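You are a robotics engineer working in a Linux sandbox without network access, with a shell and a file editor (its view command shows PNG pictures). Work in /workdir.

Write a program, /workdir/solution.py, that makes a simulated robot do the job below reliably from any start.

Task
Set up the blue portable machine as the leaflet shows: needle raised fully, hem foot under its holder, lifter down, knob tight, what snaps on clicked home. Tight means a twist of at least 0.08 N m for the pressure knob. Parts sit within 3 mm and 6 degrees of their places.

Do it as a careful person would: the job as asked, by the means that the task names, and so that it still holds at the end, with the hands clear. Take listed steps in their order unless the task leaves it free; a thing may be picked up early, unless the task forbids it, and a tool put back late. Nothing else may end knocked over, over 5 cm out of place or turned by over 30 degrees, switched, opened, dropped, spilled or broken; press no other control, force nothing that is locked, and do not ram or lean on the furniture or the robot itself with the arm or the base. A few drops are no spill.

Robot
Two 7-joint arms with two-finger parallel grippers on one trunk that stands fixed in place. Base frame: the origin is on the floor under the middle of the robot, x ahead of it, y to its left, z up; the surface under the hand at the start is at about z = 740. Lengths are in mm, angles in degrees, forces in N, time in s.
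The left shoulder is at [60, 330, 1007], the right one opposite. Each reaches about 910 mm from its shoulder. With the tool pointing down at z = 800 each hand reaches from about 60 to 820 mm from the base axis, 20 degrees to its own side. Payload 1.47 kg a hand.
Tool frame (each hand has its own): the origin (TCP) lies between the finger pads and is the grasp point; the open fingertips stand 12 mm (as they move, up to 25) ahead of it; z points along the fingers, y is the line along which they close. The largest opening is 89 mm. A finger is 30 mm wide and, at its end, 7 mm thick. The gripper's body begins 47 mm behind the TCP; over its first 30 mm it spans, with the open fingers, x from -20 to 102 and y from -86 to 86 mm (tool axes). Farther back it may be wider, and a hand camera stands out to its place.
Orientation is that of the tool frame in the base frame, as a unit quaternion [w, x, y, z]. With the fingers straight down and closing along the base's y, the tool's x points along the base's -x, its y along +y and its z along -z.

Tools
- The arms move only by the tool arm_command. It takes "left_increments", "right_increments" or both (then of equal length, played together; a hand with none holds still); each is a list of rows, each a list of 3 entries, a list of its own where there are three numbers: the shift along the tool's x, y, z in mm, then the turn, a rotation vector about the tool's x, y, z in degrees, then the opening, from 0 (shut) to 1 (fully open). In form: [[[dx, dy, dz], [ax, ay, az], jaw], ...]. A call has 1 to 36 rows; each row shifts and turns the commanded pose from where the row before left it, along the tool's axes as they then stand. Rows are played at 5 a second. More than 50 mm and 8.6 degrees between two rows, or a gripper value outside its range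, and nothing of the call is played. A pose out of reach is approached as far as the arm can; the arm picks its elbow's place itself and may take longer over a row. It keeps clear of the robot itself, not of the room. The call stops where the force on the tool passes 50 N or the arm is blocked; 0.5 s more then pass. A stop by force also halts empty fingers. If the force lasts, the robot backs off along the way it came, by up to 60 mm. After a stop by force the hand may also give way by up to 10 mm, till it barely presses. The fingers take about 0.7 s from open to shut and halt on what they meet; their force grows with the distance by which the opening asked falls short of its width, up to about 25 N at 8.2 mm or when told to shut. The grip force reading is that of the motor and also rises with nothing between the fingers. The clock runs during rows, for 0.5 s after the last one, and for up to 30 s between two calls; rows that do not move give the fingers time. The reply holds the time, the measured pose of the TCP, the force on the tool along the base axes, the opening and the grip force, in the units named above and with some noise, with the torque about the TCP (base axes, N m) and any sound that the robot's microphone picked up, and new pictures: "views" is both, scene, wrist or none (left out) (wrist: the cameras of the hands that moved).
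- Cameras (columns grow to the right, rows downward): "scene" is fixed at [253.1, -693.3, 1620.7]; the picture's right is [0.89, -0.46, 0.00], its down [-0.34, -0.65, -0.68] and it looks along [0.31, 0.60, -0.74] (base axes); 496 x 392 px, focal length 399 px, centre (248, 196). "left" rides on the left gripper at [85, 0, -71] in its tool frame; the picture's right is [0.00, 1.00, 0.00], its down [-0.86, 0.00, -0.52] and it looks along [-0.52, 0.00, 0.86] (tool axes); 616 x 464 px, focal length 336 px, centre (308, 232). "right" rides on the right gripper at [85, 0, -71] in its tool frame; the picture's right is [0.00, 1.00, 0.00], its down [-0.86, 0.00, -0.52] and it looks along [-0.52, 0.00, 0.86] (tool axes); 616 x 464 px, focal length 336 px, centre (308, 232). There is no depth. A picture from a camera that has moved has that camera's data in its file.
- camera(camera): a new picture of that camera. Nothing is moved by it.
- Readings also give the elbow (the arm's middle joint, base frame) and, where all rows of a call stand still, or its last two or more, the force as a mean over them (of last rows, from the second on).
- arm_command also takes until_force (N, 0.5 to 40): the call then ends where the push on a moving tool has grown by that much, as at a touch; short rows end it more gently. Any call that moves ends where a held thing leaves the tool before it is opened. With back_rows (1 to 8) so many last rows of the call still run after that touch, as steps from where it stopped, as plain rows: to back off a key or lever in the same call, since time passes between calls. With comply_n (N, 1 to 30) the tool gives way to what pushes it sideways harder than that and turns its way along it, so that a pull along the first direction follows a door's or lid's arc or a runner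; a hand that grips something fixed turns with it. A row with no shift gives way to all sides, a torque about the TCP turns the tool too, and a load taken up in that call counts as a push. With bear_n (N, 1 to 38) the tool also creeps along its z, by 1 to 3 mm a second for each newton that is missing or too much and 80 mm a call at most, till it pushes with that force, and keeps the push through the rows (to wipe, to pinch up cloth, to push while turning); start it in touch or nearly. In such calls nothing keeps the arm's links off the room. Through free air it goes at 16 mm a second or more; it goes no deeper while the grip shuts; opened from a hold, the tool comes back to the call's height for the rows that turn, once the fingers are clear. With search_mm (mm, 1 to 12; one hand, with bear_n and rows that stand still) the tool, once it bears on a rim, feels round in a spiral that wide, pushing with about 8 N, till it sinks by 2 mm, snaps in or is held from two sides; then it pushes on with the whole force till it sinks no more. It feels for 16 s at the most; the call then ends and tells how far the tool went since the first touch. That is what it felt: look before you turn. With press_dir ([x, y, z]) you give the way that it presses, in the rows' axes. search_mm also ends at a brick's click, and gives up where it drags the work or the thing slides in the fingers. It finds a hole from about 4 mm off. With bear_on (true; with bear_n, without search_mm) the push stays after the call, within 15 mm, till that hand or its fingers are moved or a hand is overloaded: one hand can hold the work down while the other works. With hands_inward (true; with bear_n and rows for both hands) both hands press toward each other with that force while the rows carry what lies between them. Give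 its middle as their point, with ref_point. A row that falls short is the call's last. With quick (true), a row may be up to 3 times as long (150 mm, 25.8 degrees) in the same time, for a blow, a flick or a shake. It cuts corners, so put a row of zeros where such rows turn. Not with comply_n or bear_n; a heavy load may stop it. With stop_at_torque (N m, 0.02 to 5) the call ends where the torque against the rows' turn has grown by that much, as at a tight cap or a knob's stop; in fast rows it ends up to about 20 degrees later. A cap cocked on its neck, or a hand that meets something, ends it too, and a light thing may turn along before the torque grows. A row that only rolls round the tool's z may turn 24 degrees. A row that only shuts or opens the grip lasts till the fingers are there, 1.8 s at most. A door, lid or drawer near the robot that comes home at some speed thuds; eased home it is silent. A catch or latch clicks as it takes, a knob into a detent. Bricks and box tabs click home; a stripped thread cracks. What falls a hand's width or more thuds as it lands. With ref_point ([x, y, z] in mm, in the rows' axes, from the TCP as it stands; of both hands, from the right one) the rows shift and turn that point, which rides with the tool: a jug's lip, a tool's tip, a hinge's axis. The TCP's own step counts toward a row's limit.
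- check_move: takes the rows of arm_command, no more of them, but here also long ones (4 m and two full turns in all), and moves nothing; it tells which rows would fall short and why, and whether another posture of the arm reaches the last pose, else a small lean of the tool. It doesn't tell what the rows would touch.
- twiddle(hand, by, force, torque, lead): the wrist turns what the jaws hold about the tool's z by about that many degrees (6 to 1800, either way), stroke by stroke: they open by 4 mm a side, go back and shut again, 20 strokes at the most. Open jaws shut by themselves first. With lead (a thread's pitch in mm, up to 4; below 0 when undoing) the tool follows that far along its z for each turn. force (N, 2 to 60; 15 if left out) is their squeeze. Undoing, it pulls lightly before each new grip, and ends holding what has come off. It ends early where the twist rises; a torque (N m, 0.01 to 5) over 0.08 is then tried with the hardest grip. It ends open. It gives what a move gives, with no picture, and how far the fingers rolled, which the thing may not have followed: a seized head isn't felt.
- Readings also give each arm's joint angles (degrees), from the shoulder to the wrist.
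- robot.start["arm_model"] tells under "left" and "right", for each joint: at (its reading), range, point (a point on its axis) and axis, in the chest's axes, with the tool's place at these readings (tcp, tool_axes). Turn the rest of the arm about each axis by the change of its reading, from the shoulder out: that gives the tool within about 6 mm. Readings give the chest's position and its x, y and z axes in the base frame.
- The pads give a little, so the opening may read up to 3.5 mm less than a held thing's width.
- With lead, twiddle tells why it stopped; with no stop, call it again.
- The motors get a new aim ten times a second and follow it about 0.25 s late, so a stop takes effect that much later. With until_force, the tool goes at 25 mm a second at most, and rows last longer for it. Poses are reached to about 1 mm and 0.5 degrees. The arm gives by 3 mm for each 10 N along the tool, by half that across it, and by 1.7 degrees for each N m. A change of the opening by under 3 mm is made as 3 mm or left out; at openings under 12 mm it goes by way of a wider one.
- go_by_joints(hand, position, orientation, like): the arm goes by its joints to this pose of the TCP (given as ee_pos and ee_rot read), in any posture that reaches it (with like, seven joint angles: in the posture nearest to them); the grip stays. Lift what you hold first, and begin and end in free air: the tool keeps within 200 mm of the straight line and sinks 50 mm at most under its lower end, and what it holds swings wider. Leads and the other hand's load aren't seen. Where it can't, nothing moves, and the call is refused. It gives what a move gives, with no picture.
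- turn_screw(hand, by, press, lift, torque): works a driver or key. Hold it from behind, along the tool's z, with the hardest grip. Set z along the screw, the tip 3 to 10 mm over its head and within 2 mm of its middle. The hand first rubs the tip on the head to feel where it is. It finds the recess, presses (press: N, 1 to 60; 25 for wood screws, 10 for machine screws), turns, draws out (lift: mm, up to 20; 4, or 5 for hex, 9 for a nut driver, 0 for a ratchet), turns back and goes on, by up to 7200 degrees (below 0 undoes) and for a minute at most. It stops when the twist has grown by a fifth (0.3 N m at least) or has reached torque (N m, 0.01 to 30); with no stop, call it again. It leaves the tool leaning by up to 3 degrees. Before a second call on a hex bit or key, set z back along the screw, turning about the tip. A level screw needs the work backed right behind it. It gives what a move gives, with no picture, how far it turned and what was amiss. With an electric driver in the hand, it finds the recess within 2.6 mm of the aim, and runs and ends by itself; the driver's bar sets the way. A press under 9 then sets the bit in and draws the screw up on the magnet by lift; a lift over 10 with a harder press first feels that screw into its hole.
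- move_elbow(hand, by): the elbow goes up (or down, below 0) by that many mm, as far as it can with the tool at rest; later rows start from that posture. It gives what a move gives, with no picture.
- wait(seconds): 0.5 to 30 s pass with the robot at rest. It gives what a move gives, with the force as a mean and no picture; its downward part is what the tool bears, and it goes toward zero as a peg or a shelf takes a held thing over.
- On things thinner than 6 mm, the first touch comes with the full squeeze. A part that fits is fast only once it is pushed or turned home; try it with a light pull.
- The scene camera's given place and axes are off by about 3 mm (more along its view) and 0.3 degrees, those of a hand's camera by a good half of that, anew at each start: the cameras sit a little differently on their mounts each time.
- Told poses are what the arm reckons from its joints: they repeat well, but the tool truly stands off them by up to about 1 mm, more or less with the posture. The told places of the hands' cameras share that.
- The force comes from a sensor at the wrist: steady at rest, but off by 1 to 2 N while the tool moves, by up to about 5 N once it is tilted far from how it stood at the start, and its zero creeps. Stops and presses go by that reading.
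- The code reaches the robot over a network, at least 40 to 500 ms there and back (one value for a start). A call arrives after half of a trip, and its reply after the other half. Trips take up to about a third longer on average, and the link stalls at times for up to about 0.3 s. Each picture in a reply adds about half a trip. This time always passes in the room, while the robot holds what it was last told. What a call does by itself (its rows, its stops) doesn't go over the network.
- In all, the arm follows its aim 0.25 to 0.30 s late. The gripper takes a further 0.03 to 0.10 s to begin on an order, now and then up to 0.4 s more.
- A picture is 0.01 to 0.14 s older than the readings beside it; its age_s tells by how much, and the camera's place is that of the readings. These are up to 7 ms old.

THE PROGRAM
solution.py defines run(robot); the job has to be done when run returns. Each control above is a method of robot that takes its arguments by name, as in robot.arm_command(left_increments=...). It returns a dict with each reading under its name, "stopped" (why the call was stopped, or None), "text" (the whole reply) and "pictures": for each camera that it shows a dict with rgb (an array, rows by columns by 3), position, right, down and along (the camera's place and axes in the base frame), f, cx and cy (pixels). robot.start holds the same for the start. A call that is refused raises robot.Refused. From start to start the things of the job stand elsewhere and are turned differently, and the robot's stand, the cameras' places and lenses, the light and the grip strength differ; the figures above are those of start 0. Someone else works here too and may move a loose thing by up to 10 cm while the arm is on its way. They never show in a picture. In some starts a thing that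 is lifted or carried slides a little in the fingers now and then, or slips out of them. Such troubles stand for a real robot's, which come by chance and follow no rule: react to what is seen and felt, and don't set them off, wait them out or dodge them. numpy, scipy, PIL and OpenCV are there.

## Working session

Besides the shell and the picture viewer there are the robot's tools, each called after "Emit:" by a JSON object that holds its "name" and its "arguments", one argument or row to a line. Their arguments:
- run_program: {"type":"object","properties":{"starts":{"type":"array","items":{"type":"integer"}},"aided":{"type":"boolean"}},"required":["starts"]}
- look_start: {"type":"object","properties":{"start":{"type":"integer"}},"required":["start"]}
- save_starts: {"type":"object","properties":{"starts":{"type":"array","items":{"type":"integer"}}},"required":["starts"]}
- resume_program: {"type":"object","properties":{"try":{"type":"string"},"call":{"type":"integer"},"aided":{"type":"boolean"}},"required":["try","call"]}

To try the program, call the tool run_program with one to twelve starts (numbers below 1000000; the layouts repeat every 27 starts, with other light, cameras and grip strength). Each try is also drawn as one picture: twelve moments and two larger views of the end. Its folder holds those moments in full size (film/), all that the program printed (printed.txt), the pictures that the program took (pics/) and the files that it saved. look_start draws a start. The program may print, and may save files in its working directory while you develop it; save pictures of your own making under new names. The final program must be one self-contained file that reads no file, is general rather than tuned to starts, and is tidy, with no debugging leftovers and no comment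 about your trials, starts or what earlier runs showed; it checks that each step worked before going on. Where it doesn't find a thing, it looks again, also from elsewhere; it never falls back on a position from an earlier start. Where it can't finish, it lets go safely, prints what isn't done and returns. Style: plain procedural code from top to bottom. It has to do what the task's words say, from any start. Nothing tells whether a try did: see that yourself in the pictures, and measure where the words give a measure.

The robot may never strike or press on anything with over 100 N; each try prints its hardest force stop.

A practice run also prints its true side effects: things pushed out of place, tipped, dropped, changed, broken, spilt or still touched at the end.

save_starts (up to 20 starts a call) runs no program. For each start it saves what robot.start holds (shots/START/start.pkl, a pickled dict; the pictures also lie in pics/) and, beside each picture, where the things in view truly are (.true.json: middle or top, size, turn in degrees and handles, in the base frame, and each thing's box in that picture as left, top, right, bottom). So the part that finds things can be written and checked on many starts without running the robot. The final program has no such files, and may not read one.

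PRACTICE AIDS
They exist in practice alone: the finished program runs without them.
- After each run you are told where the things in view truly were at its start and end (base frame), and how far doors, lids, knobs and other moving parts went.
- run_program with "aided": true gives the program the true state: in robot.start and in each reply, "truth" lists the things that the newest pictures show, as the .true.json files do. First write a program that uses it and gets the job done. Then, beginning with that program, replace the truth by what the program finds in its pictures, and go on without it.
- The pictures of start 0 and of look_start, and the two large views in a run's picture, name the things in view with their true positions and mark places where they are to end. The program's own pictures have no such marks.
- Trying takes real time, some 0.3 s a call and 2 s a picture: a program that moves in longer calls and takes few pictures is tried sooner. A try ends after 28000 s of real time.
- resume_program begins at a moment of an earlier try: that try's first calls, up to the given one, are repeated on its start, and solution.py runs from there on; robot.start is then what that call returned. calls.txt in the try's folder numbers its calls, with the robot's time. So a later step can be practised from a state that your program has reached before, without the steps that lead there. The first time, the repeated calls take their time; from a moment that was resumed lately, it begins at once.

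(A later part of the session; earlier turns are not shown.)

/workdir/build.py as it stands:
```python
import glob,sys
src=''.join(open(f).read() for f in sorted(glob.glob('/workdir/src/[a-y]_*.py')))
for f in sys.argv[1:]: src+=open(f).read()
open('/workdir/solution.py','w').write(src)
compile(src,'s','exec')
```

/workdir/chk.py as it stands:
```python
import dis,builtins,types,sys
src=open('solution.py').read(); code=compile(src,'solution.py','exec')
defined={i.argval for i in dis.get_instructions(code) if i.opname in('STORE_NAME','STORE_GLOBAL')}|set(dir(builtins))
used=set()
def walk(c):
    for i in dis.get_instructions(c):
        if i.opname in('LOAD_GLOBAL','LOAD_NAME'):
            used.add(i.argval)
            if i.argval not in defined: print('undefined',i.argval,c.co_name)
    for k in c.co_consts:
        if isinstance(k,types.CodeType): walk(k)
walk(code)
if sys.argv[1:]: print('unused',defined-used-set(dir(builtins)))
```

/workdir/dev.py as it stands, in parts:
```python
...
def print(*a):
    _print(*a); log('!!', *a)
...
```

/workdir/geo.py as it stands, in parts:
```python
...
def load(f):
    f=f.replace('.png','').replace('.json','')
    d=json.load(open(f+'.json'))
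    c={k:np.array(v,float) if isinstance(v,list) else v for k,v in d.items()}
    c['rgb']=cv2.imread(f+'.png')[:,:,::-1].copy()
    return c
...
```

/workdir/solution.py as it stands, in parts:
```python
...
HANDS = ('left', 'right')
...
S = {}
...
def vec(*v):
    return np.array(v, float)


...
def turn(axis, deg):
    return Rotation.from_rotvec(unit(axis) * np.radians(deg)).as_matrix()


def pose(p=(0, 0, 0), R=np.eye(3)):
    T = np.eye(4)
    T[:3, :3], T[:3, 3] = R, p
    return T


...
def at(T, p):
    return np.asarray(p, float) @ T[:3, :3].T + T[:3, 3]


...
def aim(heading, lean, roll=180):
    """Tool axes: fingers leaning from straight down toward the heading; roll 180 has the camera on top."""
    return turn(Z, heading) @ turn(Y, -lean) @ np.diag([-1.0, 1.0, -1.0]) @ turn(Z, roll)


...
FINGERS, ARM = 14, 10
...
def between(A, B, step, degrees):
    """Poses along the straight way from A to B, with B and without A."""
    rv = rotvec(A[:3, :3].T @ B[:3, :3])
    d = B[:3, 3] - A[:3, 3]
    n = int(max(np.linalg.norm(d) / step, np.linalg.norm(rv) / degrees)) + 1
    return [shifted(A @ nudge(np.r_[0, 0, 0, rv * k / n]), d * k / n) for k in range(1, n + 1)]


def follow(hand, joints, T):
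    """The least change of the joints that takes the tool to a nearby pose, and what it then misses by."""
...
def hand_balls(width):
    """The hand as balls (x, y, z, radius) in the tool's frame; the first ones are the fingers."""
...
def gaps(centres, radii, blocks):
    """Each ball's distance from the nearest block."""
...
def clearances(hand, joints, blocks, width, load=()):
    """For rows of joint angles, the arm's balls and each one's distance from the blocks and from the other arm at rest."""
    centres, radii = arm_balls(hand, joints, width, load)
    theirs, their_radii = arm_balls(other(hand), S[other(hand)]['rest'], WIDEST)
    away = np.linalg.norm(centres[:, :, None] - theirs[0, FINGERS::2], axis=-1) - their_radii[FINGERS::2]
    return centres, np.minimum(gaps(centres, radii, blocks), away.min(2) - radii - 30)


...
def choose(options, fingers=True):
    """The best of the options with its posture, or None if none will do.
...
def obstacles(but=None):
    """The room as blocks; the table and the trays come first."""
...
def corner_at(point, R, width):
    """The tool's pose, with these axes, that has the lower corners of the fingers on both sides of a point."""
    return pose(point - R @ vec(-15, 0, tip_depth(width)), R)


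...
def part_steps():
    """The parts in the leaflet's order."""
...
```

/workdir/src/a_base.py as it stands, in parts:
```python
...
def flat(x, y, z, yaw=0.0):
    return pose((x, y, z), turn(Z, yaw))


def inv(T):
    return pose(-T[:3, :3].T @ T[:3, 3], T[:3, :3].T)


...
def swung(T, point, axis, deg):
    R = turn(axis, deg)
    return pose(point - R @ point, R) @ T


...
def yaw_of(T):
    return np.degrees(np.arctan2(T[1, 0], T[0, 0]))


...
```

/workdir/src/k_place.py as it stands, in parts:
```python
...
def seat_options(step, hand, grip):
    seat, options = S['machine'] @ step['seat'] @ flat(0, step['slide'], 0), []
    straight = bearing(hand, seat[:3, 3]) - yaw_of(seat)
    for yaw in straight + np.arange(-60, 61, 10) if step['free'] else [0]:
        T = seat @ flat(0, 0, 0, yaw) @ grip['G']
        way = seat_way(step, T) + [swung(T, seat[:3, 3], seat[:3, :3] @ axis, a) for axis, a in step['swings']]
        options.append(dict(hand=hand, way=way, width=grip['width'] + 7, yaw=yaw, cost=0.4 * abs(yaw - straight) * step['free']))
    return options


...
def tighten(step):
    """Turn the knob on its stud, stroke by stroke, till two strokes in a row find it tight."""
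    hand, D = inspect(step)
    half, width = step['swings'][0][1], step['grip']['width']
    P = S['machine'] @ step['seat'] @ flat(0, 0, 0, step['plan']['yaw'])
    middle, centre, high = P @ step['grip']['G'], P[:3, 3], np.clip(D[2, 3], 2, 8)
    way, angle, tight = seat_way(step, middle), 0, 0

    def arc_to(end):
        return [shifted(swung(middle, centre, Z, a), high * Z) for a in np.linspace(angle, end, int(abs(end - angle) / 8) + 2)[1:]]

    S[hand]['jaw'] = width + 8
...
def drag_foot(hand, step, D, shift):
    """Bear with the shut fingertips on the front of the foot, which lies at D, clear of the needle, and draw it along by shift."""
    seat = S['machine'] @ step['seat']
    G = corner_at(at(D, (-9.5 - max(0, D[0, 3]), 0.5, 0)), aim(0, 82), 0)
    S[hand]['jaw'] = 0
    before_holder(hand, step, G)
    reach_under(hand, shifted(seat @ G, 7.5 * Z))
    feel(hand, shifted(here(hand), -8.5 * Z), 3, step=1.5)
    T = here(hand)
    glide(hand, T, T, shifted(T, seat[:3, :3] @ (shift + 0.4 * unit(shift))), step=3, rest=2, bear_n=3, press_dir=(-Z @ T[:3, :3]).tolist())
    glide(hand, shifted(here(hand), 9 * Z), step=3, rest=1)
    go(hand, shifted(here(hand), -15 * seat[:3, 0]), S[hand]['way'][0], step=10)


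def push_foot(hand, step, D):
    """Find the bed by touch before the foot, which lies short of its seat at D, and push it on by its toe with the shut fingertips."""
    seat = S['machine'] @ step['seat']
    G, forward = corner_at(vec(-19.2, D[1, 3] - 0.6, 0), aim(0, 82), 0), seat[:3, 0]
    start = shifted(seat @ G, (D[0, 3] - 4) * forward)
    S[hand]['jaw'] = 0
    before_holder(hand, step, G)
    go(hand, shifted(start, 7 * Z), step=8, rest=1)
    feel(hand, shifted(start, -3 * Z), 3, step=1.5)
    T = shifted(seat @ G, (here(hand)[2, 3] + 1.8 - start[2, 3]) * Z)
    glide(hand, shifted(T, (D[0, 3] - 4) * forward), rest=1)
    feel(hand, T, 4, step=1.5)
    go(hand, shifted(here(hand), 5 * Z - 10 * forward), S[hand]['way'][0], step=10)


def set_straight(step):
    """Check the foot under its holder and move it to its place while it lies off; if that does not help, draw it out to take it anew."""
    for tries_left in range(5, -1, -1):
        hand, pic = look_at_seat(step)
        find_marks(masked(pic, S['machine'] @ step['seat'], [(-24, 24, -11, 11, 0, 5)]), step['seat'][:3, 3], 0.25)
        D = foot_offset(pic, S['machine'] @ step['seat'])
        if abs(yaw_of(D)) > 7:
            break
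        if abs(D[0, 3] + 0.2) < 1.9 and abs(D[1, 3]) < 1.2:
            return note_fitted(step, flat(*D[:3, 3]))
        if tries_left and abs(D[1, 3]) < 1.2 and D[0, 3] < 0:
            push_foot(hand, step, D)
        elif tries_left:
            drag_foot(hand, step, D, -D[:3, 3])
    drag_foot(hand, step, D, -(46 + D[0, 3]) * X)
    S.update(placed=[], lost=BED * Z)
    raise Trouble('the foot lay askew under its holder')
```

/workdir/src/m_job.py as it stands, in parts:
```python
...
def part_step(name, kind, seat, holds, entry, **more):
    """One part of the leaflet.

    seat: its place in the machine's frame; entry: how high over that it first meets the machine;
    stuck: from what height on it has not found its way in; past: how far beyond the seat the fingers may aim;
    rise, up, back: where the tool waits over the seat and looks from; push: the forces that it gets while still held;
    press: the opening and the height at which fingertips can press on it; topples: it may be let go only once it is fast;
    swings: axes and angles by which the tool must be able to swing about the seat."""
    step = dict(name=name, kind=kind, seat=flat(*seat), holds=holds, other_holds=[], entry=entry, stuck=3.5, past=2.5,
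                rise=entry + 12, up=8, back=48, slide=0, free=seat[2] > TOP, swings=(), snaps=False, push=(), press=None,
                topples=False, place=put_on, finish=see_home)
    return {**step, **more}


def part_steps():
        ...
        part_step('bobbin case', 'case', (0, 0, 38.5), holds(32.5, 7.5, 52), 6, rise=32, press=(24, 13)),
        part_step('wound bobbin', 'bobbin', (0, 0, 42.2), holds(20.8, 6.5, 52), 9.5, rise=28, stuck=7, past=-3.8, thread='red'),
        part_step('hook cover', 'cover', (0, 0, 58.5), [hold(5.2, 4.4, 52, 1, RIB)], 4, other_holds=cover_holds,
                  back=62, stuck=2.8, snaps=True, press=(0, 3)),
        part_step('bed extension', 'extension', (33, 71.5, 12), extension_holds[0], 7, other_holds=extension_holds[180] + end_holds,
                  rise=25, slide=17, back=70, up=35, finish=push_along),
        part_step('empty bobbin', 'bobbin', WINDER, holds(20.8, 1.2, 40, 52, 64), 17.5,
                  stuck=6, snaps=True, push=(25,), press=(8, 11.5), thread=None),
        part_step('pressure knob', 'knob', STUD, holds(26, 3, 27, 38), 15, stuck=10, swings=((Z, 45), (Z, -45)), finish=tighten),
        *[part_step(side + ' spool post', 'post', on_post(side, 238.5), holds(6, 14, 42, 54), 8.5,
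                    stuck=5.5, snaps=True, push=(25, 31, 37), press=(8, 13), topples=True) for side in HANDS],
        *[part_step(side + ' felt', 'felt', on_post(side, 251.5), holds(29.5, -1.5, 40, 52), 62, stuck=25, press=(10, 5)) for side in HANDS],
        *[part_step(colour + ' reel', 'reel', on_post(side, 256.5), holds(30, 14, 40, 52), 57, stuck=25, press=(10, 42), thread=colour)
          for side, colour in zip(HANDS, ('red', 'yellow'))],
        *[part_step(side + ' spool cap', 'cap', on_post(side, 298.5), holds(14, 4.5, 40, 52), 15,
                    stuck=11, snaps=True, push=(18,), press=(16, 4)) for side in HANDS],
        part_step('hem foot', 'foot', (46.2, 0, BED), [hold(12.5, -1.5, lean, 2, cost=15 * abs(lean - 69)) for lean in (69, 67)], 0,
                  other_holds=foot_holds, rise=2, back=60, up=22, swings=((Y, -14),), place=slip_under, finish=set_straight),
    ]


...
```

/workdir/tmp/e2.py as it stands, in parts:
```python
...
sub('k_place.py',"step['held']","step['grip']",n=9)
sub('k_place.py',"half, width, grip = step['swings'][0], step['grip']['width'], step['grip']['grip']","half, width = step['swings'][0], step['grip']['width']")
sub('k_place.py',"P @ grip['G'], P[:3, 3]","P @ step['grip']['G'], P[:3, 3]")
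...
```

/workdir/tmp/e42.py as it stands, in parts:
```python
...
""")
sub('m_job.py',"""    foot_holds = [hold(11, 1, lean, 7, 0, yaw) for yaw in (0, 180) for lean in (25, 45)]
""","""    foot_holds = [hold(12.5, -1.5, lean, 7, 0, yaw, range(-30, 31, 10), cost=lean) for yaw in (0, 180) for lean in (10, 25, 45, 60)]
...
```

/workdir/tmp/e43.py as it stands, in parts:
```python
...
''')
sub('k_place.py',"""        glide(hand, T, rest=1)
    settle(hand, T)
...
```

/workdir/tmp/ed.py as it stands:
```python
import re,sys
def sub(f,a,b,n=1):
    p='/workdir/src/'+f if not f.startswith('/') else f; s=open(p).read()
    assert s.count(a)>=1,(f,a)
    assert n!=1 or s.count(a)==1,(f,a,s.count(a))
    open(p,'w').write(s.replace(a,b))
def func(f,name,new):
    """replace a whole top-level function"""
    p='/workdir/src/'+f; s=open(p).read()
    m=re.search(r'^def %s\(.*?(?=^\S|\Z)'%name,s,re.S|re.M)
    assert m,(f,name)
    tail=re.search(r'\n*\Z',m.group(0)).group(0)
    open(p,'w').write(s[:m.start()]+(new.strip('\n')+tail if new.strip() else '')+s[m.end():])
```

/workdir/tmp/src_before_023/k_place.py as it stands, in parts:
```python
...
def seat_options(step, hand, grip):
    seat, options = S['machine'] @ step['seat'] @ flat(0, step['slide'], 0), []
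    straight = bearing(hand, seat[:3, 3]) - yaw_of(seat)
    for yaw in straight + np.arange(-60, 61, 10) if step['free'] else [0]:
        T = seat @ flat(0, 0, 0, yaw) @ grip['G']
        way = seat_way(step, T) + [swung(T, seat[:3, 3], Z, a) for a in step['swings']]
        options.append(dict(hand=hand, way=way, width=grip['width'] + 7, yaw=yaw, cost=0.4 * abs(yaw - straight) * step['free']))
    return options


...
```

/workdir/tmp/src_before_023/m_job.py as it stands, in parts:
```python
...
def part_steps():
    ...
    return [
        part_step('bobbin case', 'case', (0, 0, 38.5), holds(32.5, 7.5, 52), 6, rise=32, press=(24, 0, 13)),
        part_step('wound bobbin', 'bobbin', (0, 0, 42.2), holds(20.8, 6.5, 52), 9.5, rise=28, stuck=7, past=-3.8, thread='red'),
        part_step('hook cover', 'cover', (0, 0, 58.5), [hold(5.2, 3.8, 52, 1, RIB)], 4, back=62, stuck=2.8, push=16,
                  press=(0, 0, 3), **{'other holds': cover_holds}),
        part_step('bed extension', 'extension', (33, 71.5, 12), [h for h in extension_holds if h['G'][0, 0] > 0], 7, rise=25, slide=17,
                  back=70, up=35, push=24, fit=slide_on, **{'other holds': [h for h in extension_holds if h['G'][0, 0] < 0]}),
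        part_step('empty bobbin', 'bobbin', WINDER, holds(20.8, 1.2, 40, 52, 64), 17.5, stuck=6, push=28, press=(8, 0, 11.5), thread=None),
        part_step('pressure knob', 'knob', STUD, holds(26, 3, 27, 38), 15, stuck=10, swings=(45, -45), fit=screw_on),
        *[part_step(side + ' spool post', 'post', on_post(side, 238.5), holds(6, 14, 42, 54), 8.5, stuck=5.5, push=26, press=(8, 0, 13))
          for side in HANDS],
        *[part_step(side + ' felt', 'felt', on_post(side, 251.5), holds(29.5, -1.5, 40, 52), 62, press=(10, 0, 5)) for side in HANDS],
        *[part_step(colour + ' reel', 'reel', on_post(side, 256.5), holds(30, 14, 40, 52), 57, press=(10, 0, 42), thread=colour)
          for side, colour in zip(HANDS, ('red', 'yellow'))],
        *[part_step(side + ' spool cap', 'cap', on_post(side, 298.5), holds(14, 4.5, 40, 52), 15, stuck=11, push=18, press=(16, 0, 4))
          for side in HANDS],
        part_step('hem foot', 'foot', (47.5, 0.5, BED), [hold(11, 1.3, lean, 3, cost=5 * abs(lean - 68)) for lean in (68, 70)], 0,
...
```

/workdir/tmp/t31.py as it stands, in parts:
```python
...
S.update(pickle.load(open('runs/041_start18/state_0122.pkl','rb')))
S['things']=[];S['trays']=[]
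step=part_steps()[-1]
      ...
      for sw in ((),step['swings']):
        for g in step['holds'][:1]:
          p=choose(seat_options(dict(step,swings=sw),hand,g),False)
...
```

```bash
cd /workdir && cat > tmp/t32.py <<'E'
import sys,pickle,glob; sys.path.insert(0,'.')
from solution import *
np.set_printoptions(precision=1,suppress=True,linewidth=200)
S.update(pickle.load(open('runs/041_start18/state_0122.pkl','rb')))
step=part_steps()[-1]
seat=S['machine']@step['seat']; bl=obstacles()
def who(T,w):
    b=hand_balls(w); c=at(T,b[:,:3])
    g=np.array([gaps(c[FINGERS:],b[FINGERS:,3],[x]) for x in bl]); out=[]
    for k in np.argsort(g.ravel())[:3]:
        j,i=np.unravel_index(k,g.shape); out.append('%.1f ball %s blk %s'%(g[j,i],b[FINGERS+i],bl[j][1]))
    return out
for g in step['holds']: print(who(seat@g['G'],19.5))
print('actual',who(seat@pose((-0.2,0,2.4),turn(Y,-7))@g['G'],19.5))
print('drag',who(seat@corner_at(vec(-9.5,0,3.5),aim(0,82),0),0))
print('push',who(seat@corner_at(vec(-23,0,0),aim(0,82),0),0))
for x in (-10,-25,-40,-70,-90): print(x,who(seat@pose((x,0,3),turn(Y,-14))@g['G'],19.5))
E
python3 tmp/t32.py
```

```text
['1.5 ball [ -7.   19.8 -17.   11. ] blk [12.6  2.6  4.5]', '9.0 ball [  0.   35.8 -31.   17. ] blk [12.6  2.6  4.5]', '9.6 ball [ 87.   0. -81.  24.] blk [ 36.8 147.5  37. ]']
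['2.8 ball [ -7.   19.8 -17.   11. ] blk [12.6  2.6  4.5]', '5.0 ball [ 87.   0. -81.  24.] blk [ 36.8 147.5  37. ]', '5.0 ball [ 87.   0. -81.  24.] blk [36.8 39.5 58.5]']
actual ['0.9 ball [ -7.   19.8 -17.   11. ] blk [12.6  2.6  4.5]', '7.6 ball [  0.   35.8 -31.   17. ] blk [12.6  2.6  4.5]', '9.3 ball [ -7.  -19.8 -17.   11. ] blk [ 65.  152.5  31. ]']
drag ['1.2 ball [  0.   26.  -31.7  17. ] blk [12.6  2.6  4.5]', '2.7 ball [ -7.   10.  -17.7  11. ] blk [12.6  2.6  4.5]', '6.3 ball [ -7.  -10.  -17.7  11. ] blk [ 65.  152.5  31. ]']
push ['1.8 ball [ -7.   10.  -17.7  11. ] blk [12.6  2.6  4.5]', '2.8 ball [ -7.  -10.  -17.7  11. ] blk [ 65.  152.5  31. ]', '2.8 ball [ -7.   10.  -17.7  11. ] blk [ 65.  152.5  31. ]']
-10 ['-3.1 ball [ -7.   19.8 -17.   11. ] blk [12.6  2.6  4.5]', '2.9 ball [  0.   35.8 -31.   17. ] blk [12.6  2.6  4.5]', '5.4 ball [ -7.   19.8 -17.   11. ] blk [ 65.  152.5  31. ]']
-25 ['-1.8 ball [ -7.   19.8 -17.   11. ] blk [12.6  2.6  4.5]', '5.4 ball [ -7.   19.8 -17.   11. ] blk [ 65.  152.5  31. ]', '5.4 ball [ -7.  -19.8 -17.   11. ] blk [ 65.  152.5  31. ]']
-40 ['5.4 ball [ -7.  -19.8 -17.   11. ] blk [ 65.  152.5  31. ]', '5.4 ball [ -7.   19.8 -17.   11. ] blk [ 65.  152.5  31. ]', '7.7 ball [ -7.  -19.8 -17.   11. ] blk [24.3 36.5  1.5]']
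-70 ['22.4 ball [ -7.  -19.8 -17.   11. ] blk [ 65.  152.5  31. ]', '22.4 ball [ -7.   19.8 -17.   11. ] blk [ 65.  152.5  31. ]', '29.5 ball [  7.   19.8 -17.   11. ] blk [ 65.  152.5  31. ]']
-90 ['38.7 ball [-42. -18. -93.  17.] blk [850. 900. 100.]', '38.7 ball [-42.  18. -93.  17.] blk [850. 900. 100.]', '40.8 ball [ -7.   19.8 -17.   11. ] blk [ 65.  152.5  31. ]']
```

```bash
cd /workdir && python3 - <<'E'
import sys; sys.path.insert(0,'tmp')
from ed import *
sub('k_place.py',"[swung(T, seat[:3, 3], seat[:3, :3] @ axis, a) for axis, a in step['swings']]","[seat @ swing @ inv(seat) @ T for swing in step['swings']]")
sub('k_place.py',"half, width = step['swings'][0][1], step['grip']['width']","half, width = yaw_of(step['swings'][0]), step['grip']['width']")
sub('m_job.py',"swings=((Z, 45), (Z, -45))","swings=[flat(0, 0, 0, a) for a in (45, -45)]")
sub('m_job.py',"swings=((Y, -14),)","swings=[pose((-42, 0, 3), turn(Y, -15))]")
sub('m_job.py',"swings: axes and angles by which the tool must be able to swing about the seat.","swings: moves, in the seat's frame, for which the arm must have room when the tool is at the seat.")
E
python3 build.py && sed -i "s/step\['holds'\]\[:1\]/step['holds'][1:]/; s/S\['things'\]=\[\];/S['things']=[];/" tmp/t31.py && python3 tmp/t31.py
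```

```text
593 -15 left [(78, [55, 47, 1, 111, 66, -57, -22]), (143, [-14, 53, 67, 125, -135, 81, 126])]
593 -15 right [(78, [51, 44, 3, 118, 61, -59, -18]), (141, [-17, 47, 65, 129, -134, 76, 130])]
593 35 left [(75, [51, 42, 1, 123, 58, -59, -14]), (193, [-30, 65, 76, 134, -146, 87, 118])]
593 35 right [(80, [56, 49, 2, 106, 70, -57, -26]), (138, [-5, 47, 60, 121, -130, 75, 130])]
593 85 left [(76, [48, 39, -2, 132, 49, -60, -6]), (176, [-36, 51, 73, 139, -143, 76, 126])]
593 85 right [(91, [55, 56, 9, 91, 75, -60, -38]), (121, [18, 40, 39, 111, -119, 66, 134])]
593 135 left [(73, [40, 37, -1, 140, 40, -64, -2]), (207, [-94, -51, 129, 145, 25, -46, 38])]
593 135 right [(137, [15, 52, 51, 103, -123, 76, 126]), (137, [15, 52, 51, 103, -123, 76, 126])]
593 186 left [(74, [33, 35, -3, 146, 30, -67, 2]), (173, [76, 48, -50, 149, 18, -55, 38])]
593 186 right [(121, [86, 54, -42, 90, -68, 29, 126]), (122, [34, 51, 33, 90, -112, 67, 126])]
643 -15 left [(79, [52, 51, -1, 103, 65, -52, -26]), None]
643 -15 right [(77, [47, 48, 2, 110, 59, -55, -22]), (157, [-20, 56, 67, 122, -140, 75, 122])]
643 35 left [(75, [46, 46, 0, 114, 56, -55, -18]), (162, [-24, 56, 68, 124, -142, 74, 122])]
643 35 right [(81, [54, 53, -1, 97, 70, -52, -30]), (136, [-5, 50, 57, 113, -132, 71, 126])]
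643 85 left [(75, [43, 42, -2, 124, 46, -56, -10]), (192, [-34, 55, 70, 130, -146, 71, 122])]
643 85 right [(95, [60, 60, -5, 81, 82, -49, -42]), (141, [2, 56, 58, 105, -132, 74, 122])]
643 135 left [(72, [35, 39, 0, 131, 37, -59, -6]), (180, [78, 53, -50, 137, 20, -44, 38])]
643 135 right [(105, [38, 45, 16, 92, -109, 53, 130]), (134, [15, 56, 49, 94, -125, 71, 122])]
643 186 left [(71, [28, 37, -1, 137, 28, -62, -2]), (175, [74, 55, -55, 141, 9, -50, 46])]
643 186 right [(117, [77, 58, -38, 81, -68, 28, 122]), (233, [10, 86, 78, 86, -151, 89, 102])]
```

```bash
cd /workdir && python3 - <<'E'
import sys; sys.path.insert(0,'tmp')
from ed import *
sub('k_place.py',"[seat @ swing @ inv(seat) @ T for swing in step['swings']]","[swung(T, seat[:3, 3], Z, a) for a in step['swings']]")
sub('k_place.py',"half, width = yaw_of(step['swings'][0]), step['grip']['width']","half, width = step['swings'][0], step['grip']['width']")
sub('m_job.py',"swings=[flat(0, 0, 0, a) for a in (45, -45)]","swings=(45, -45)")
sub('m_job.py'," swings=[pose((-42, 0, 3), turn(Y, -15))],","")
sub('m_job.py',"swings: moves, in the seat's frame, for which the arm must have room when the tool is at the seat.","swings: angles by which the tool must be able to turn about the seat.")
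sub('k_place.py',"corner_at(at(D, (-9.5 - max(0, D[0, 3]), 0.5, 0)), aim(0, 82), 0)","corner_at(at(D, (min(-9, -10.5 - D[0, 3]), 0.5, 0)), aim(0, 78), 0)")
sub('k_place.py',"D[1, 3] - 0.6, 0), aim(0, 82), 0)","D[1, 3] - 0.6, 0), aim(0, 75), 0)")
sub('k_place.py',"corner_at(vec(-19.2,","corner_at(vec(-19.5,")
sub('k_place.py',"drag_foot(hand, step, D, -D[:3, 3])","drag_foot(hand, step, D, -vec(max(0, D[0, 3]), D[1, 3], 0))")
E
python3 build.py && cat > tmp/t31.py <<'E'
import sys,pickle,glob; sys.path.insert(0,'.')
from solution import *
np.set_printoptions(precision=1,suppress=True,linewidth=200)
S.update(pickle.load(open('runs/041_start18/state_0122.pkl','rb')))
S['things']=[];S['trays']=[]
step=part_steps()[-1]
for x in (593,643):
  for y in (-15,35,85,135,186):
    S['machine']=flat(x,y,740); S['room']=S['machine']; seat=S['machine']@step['seat']
    out=[]
    for hand in HANDS:
      g=step['holds'][1]; p=choose(seat_options(step,hand,g),False)
      for T1 in (seat@pose((-0.2,0,2.4),turn(Y,-7))@g['G'], seat@corner_at(vec(-9.5,0,7.5),aim(0,82),0),seat@corner_at(vec(-10.5,0,3.5),aim(0,78),0),seat@corner_at(vec(-23,0,0),aim(0,75),0)):
        q=p['joints'][None]
        for P in between(p['way'][0],T1,10,3): q,m=follow(hand,q,P)
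        out.append(round(clearances(hand,q,obstacles(),0)[1][0,-ARM:].min()))
    print(x,y,out)
E
python3 tmp/t31.py
```

```text
593 -15 [21, -9, 5, 16, 23, -10, 6, 17]
593 35 [22, -11, 5, 16, 19, -11, 3, 14]
593 85 [21, -11, 4, 15, 16, -16, -1, 10]
593 135 [21, -11, 4, 15, 93, 68, 80, 88]
593 186 [22, -11, 5, 16, 93, 68, 80, 88]
643 -15 [19, -11, 3, 14, 20, -10, 5, 16]
643 35 [23, -10, 6, 17, 17, -13, 1, 12]
643 85 [22, -11, 4, 16, 17, -17, -1, 10]
643 135 [22, -11, 4, 15, 93, 68, 80, 88]
643 186 [21, -11, 4, 15, 93, 68, 80, 88]
```

```bash
cd /workdir && python3 build.py dev.py && python3 chk.py
```

```text
(no output)
```

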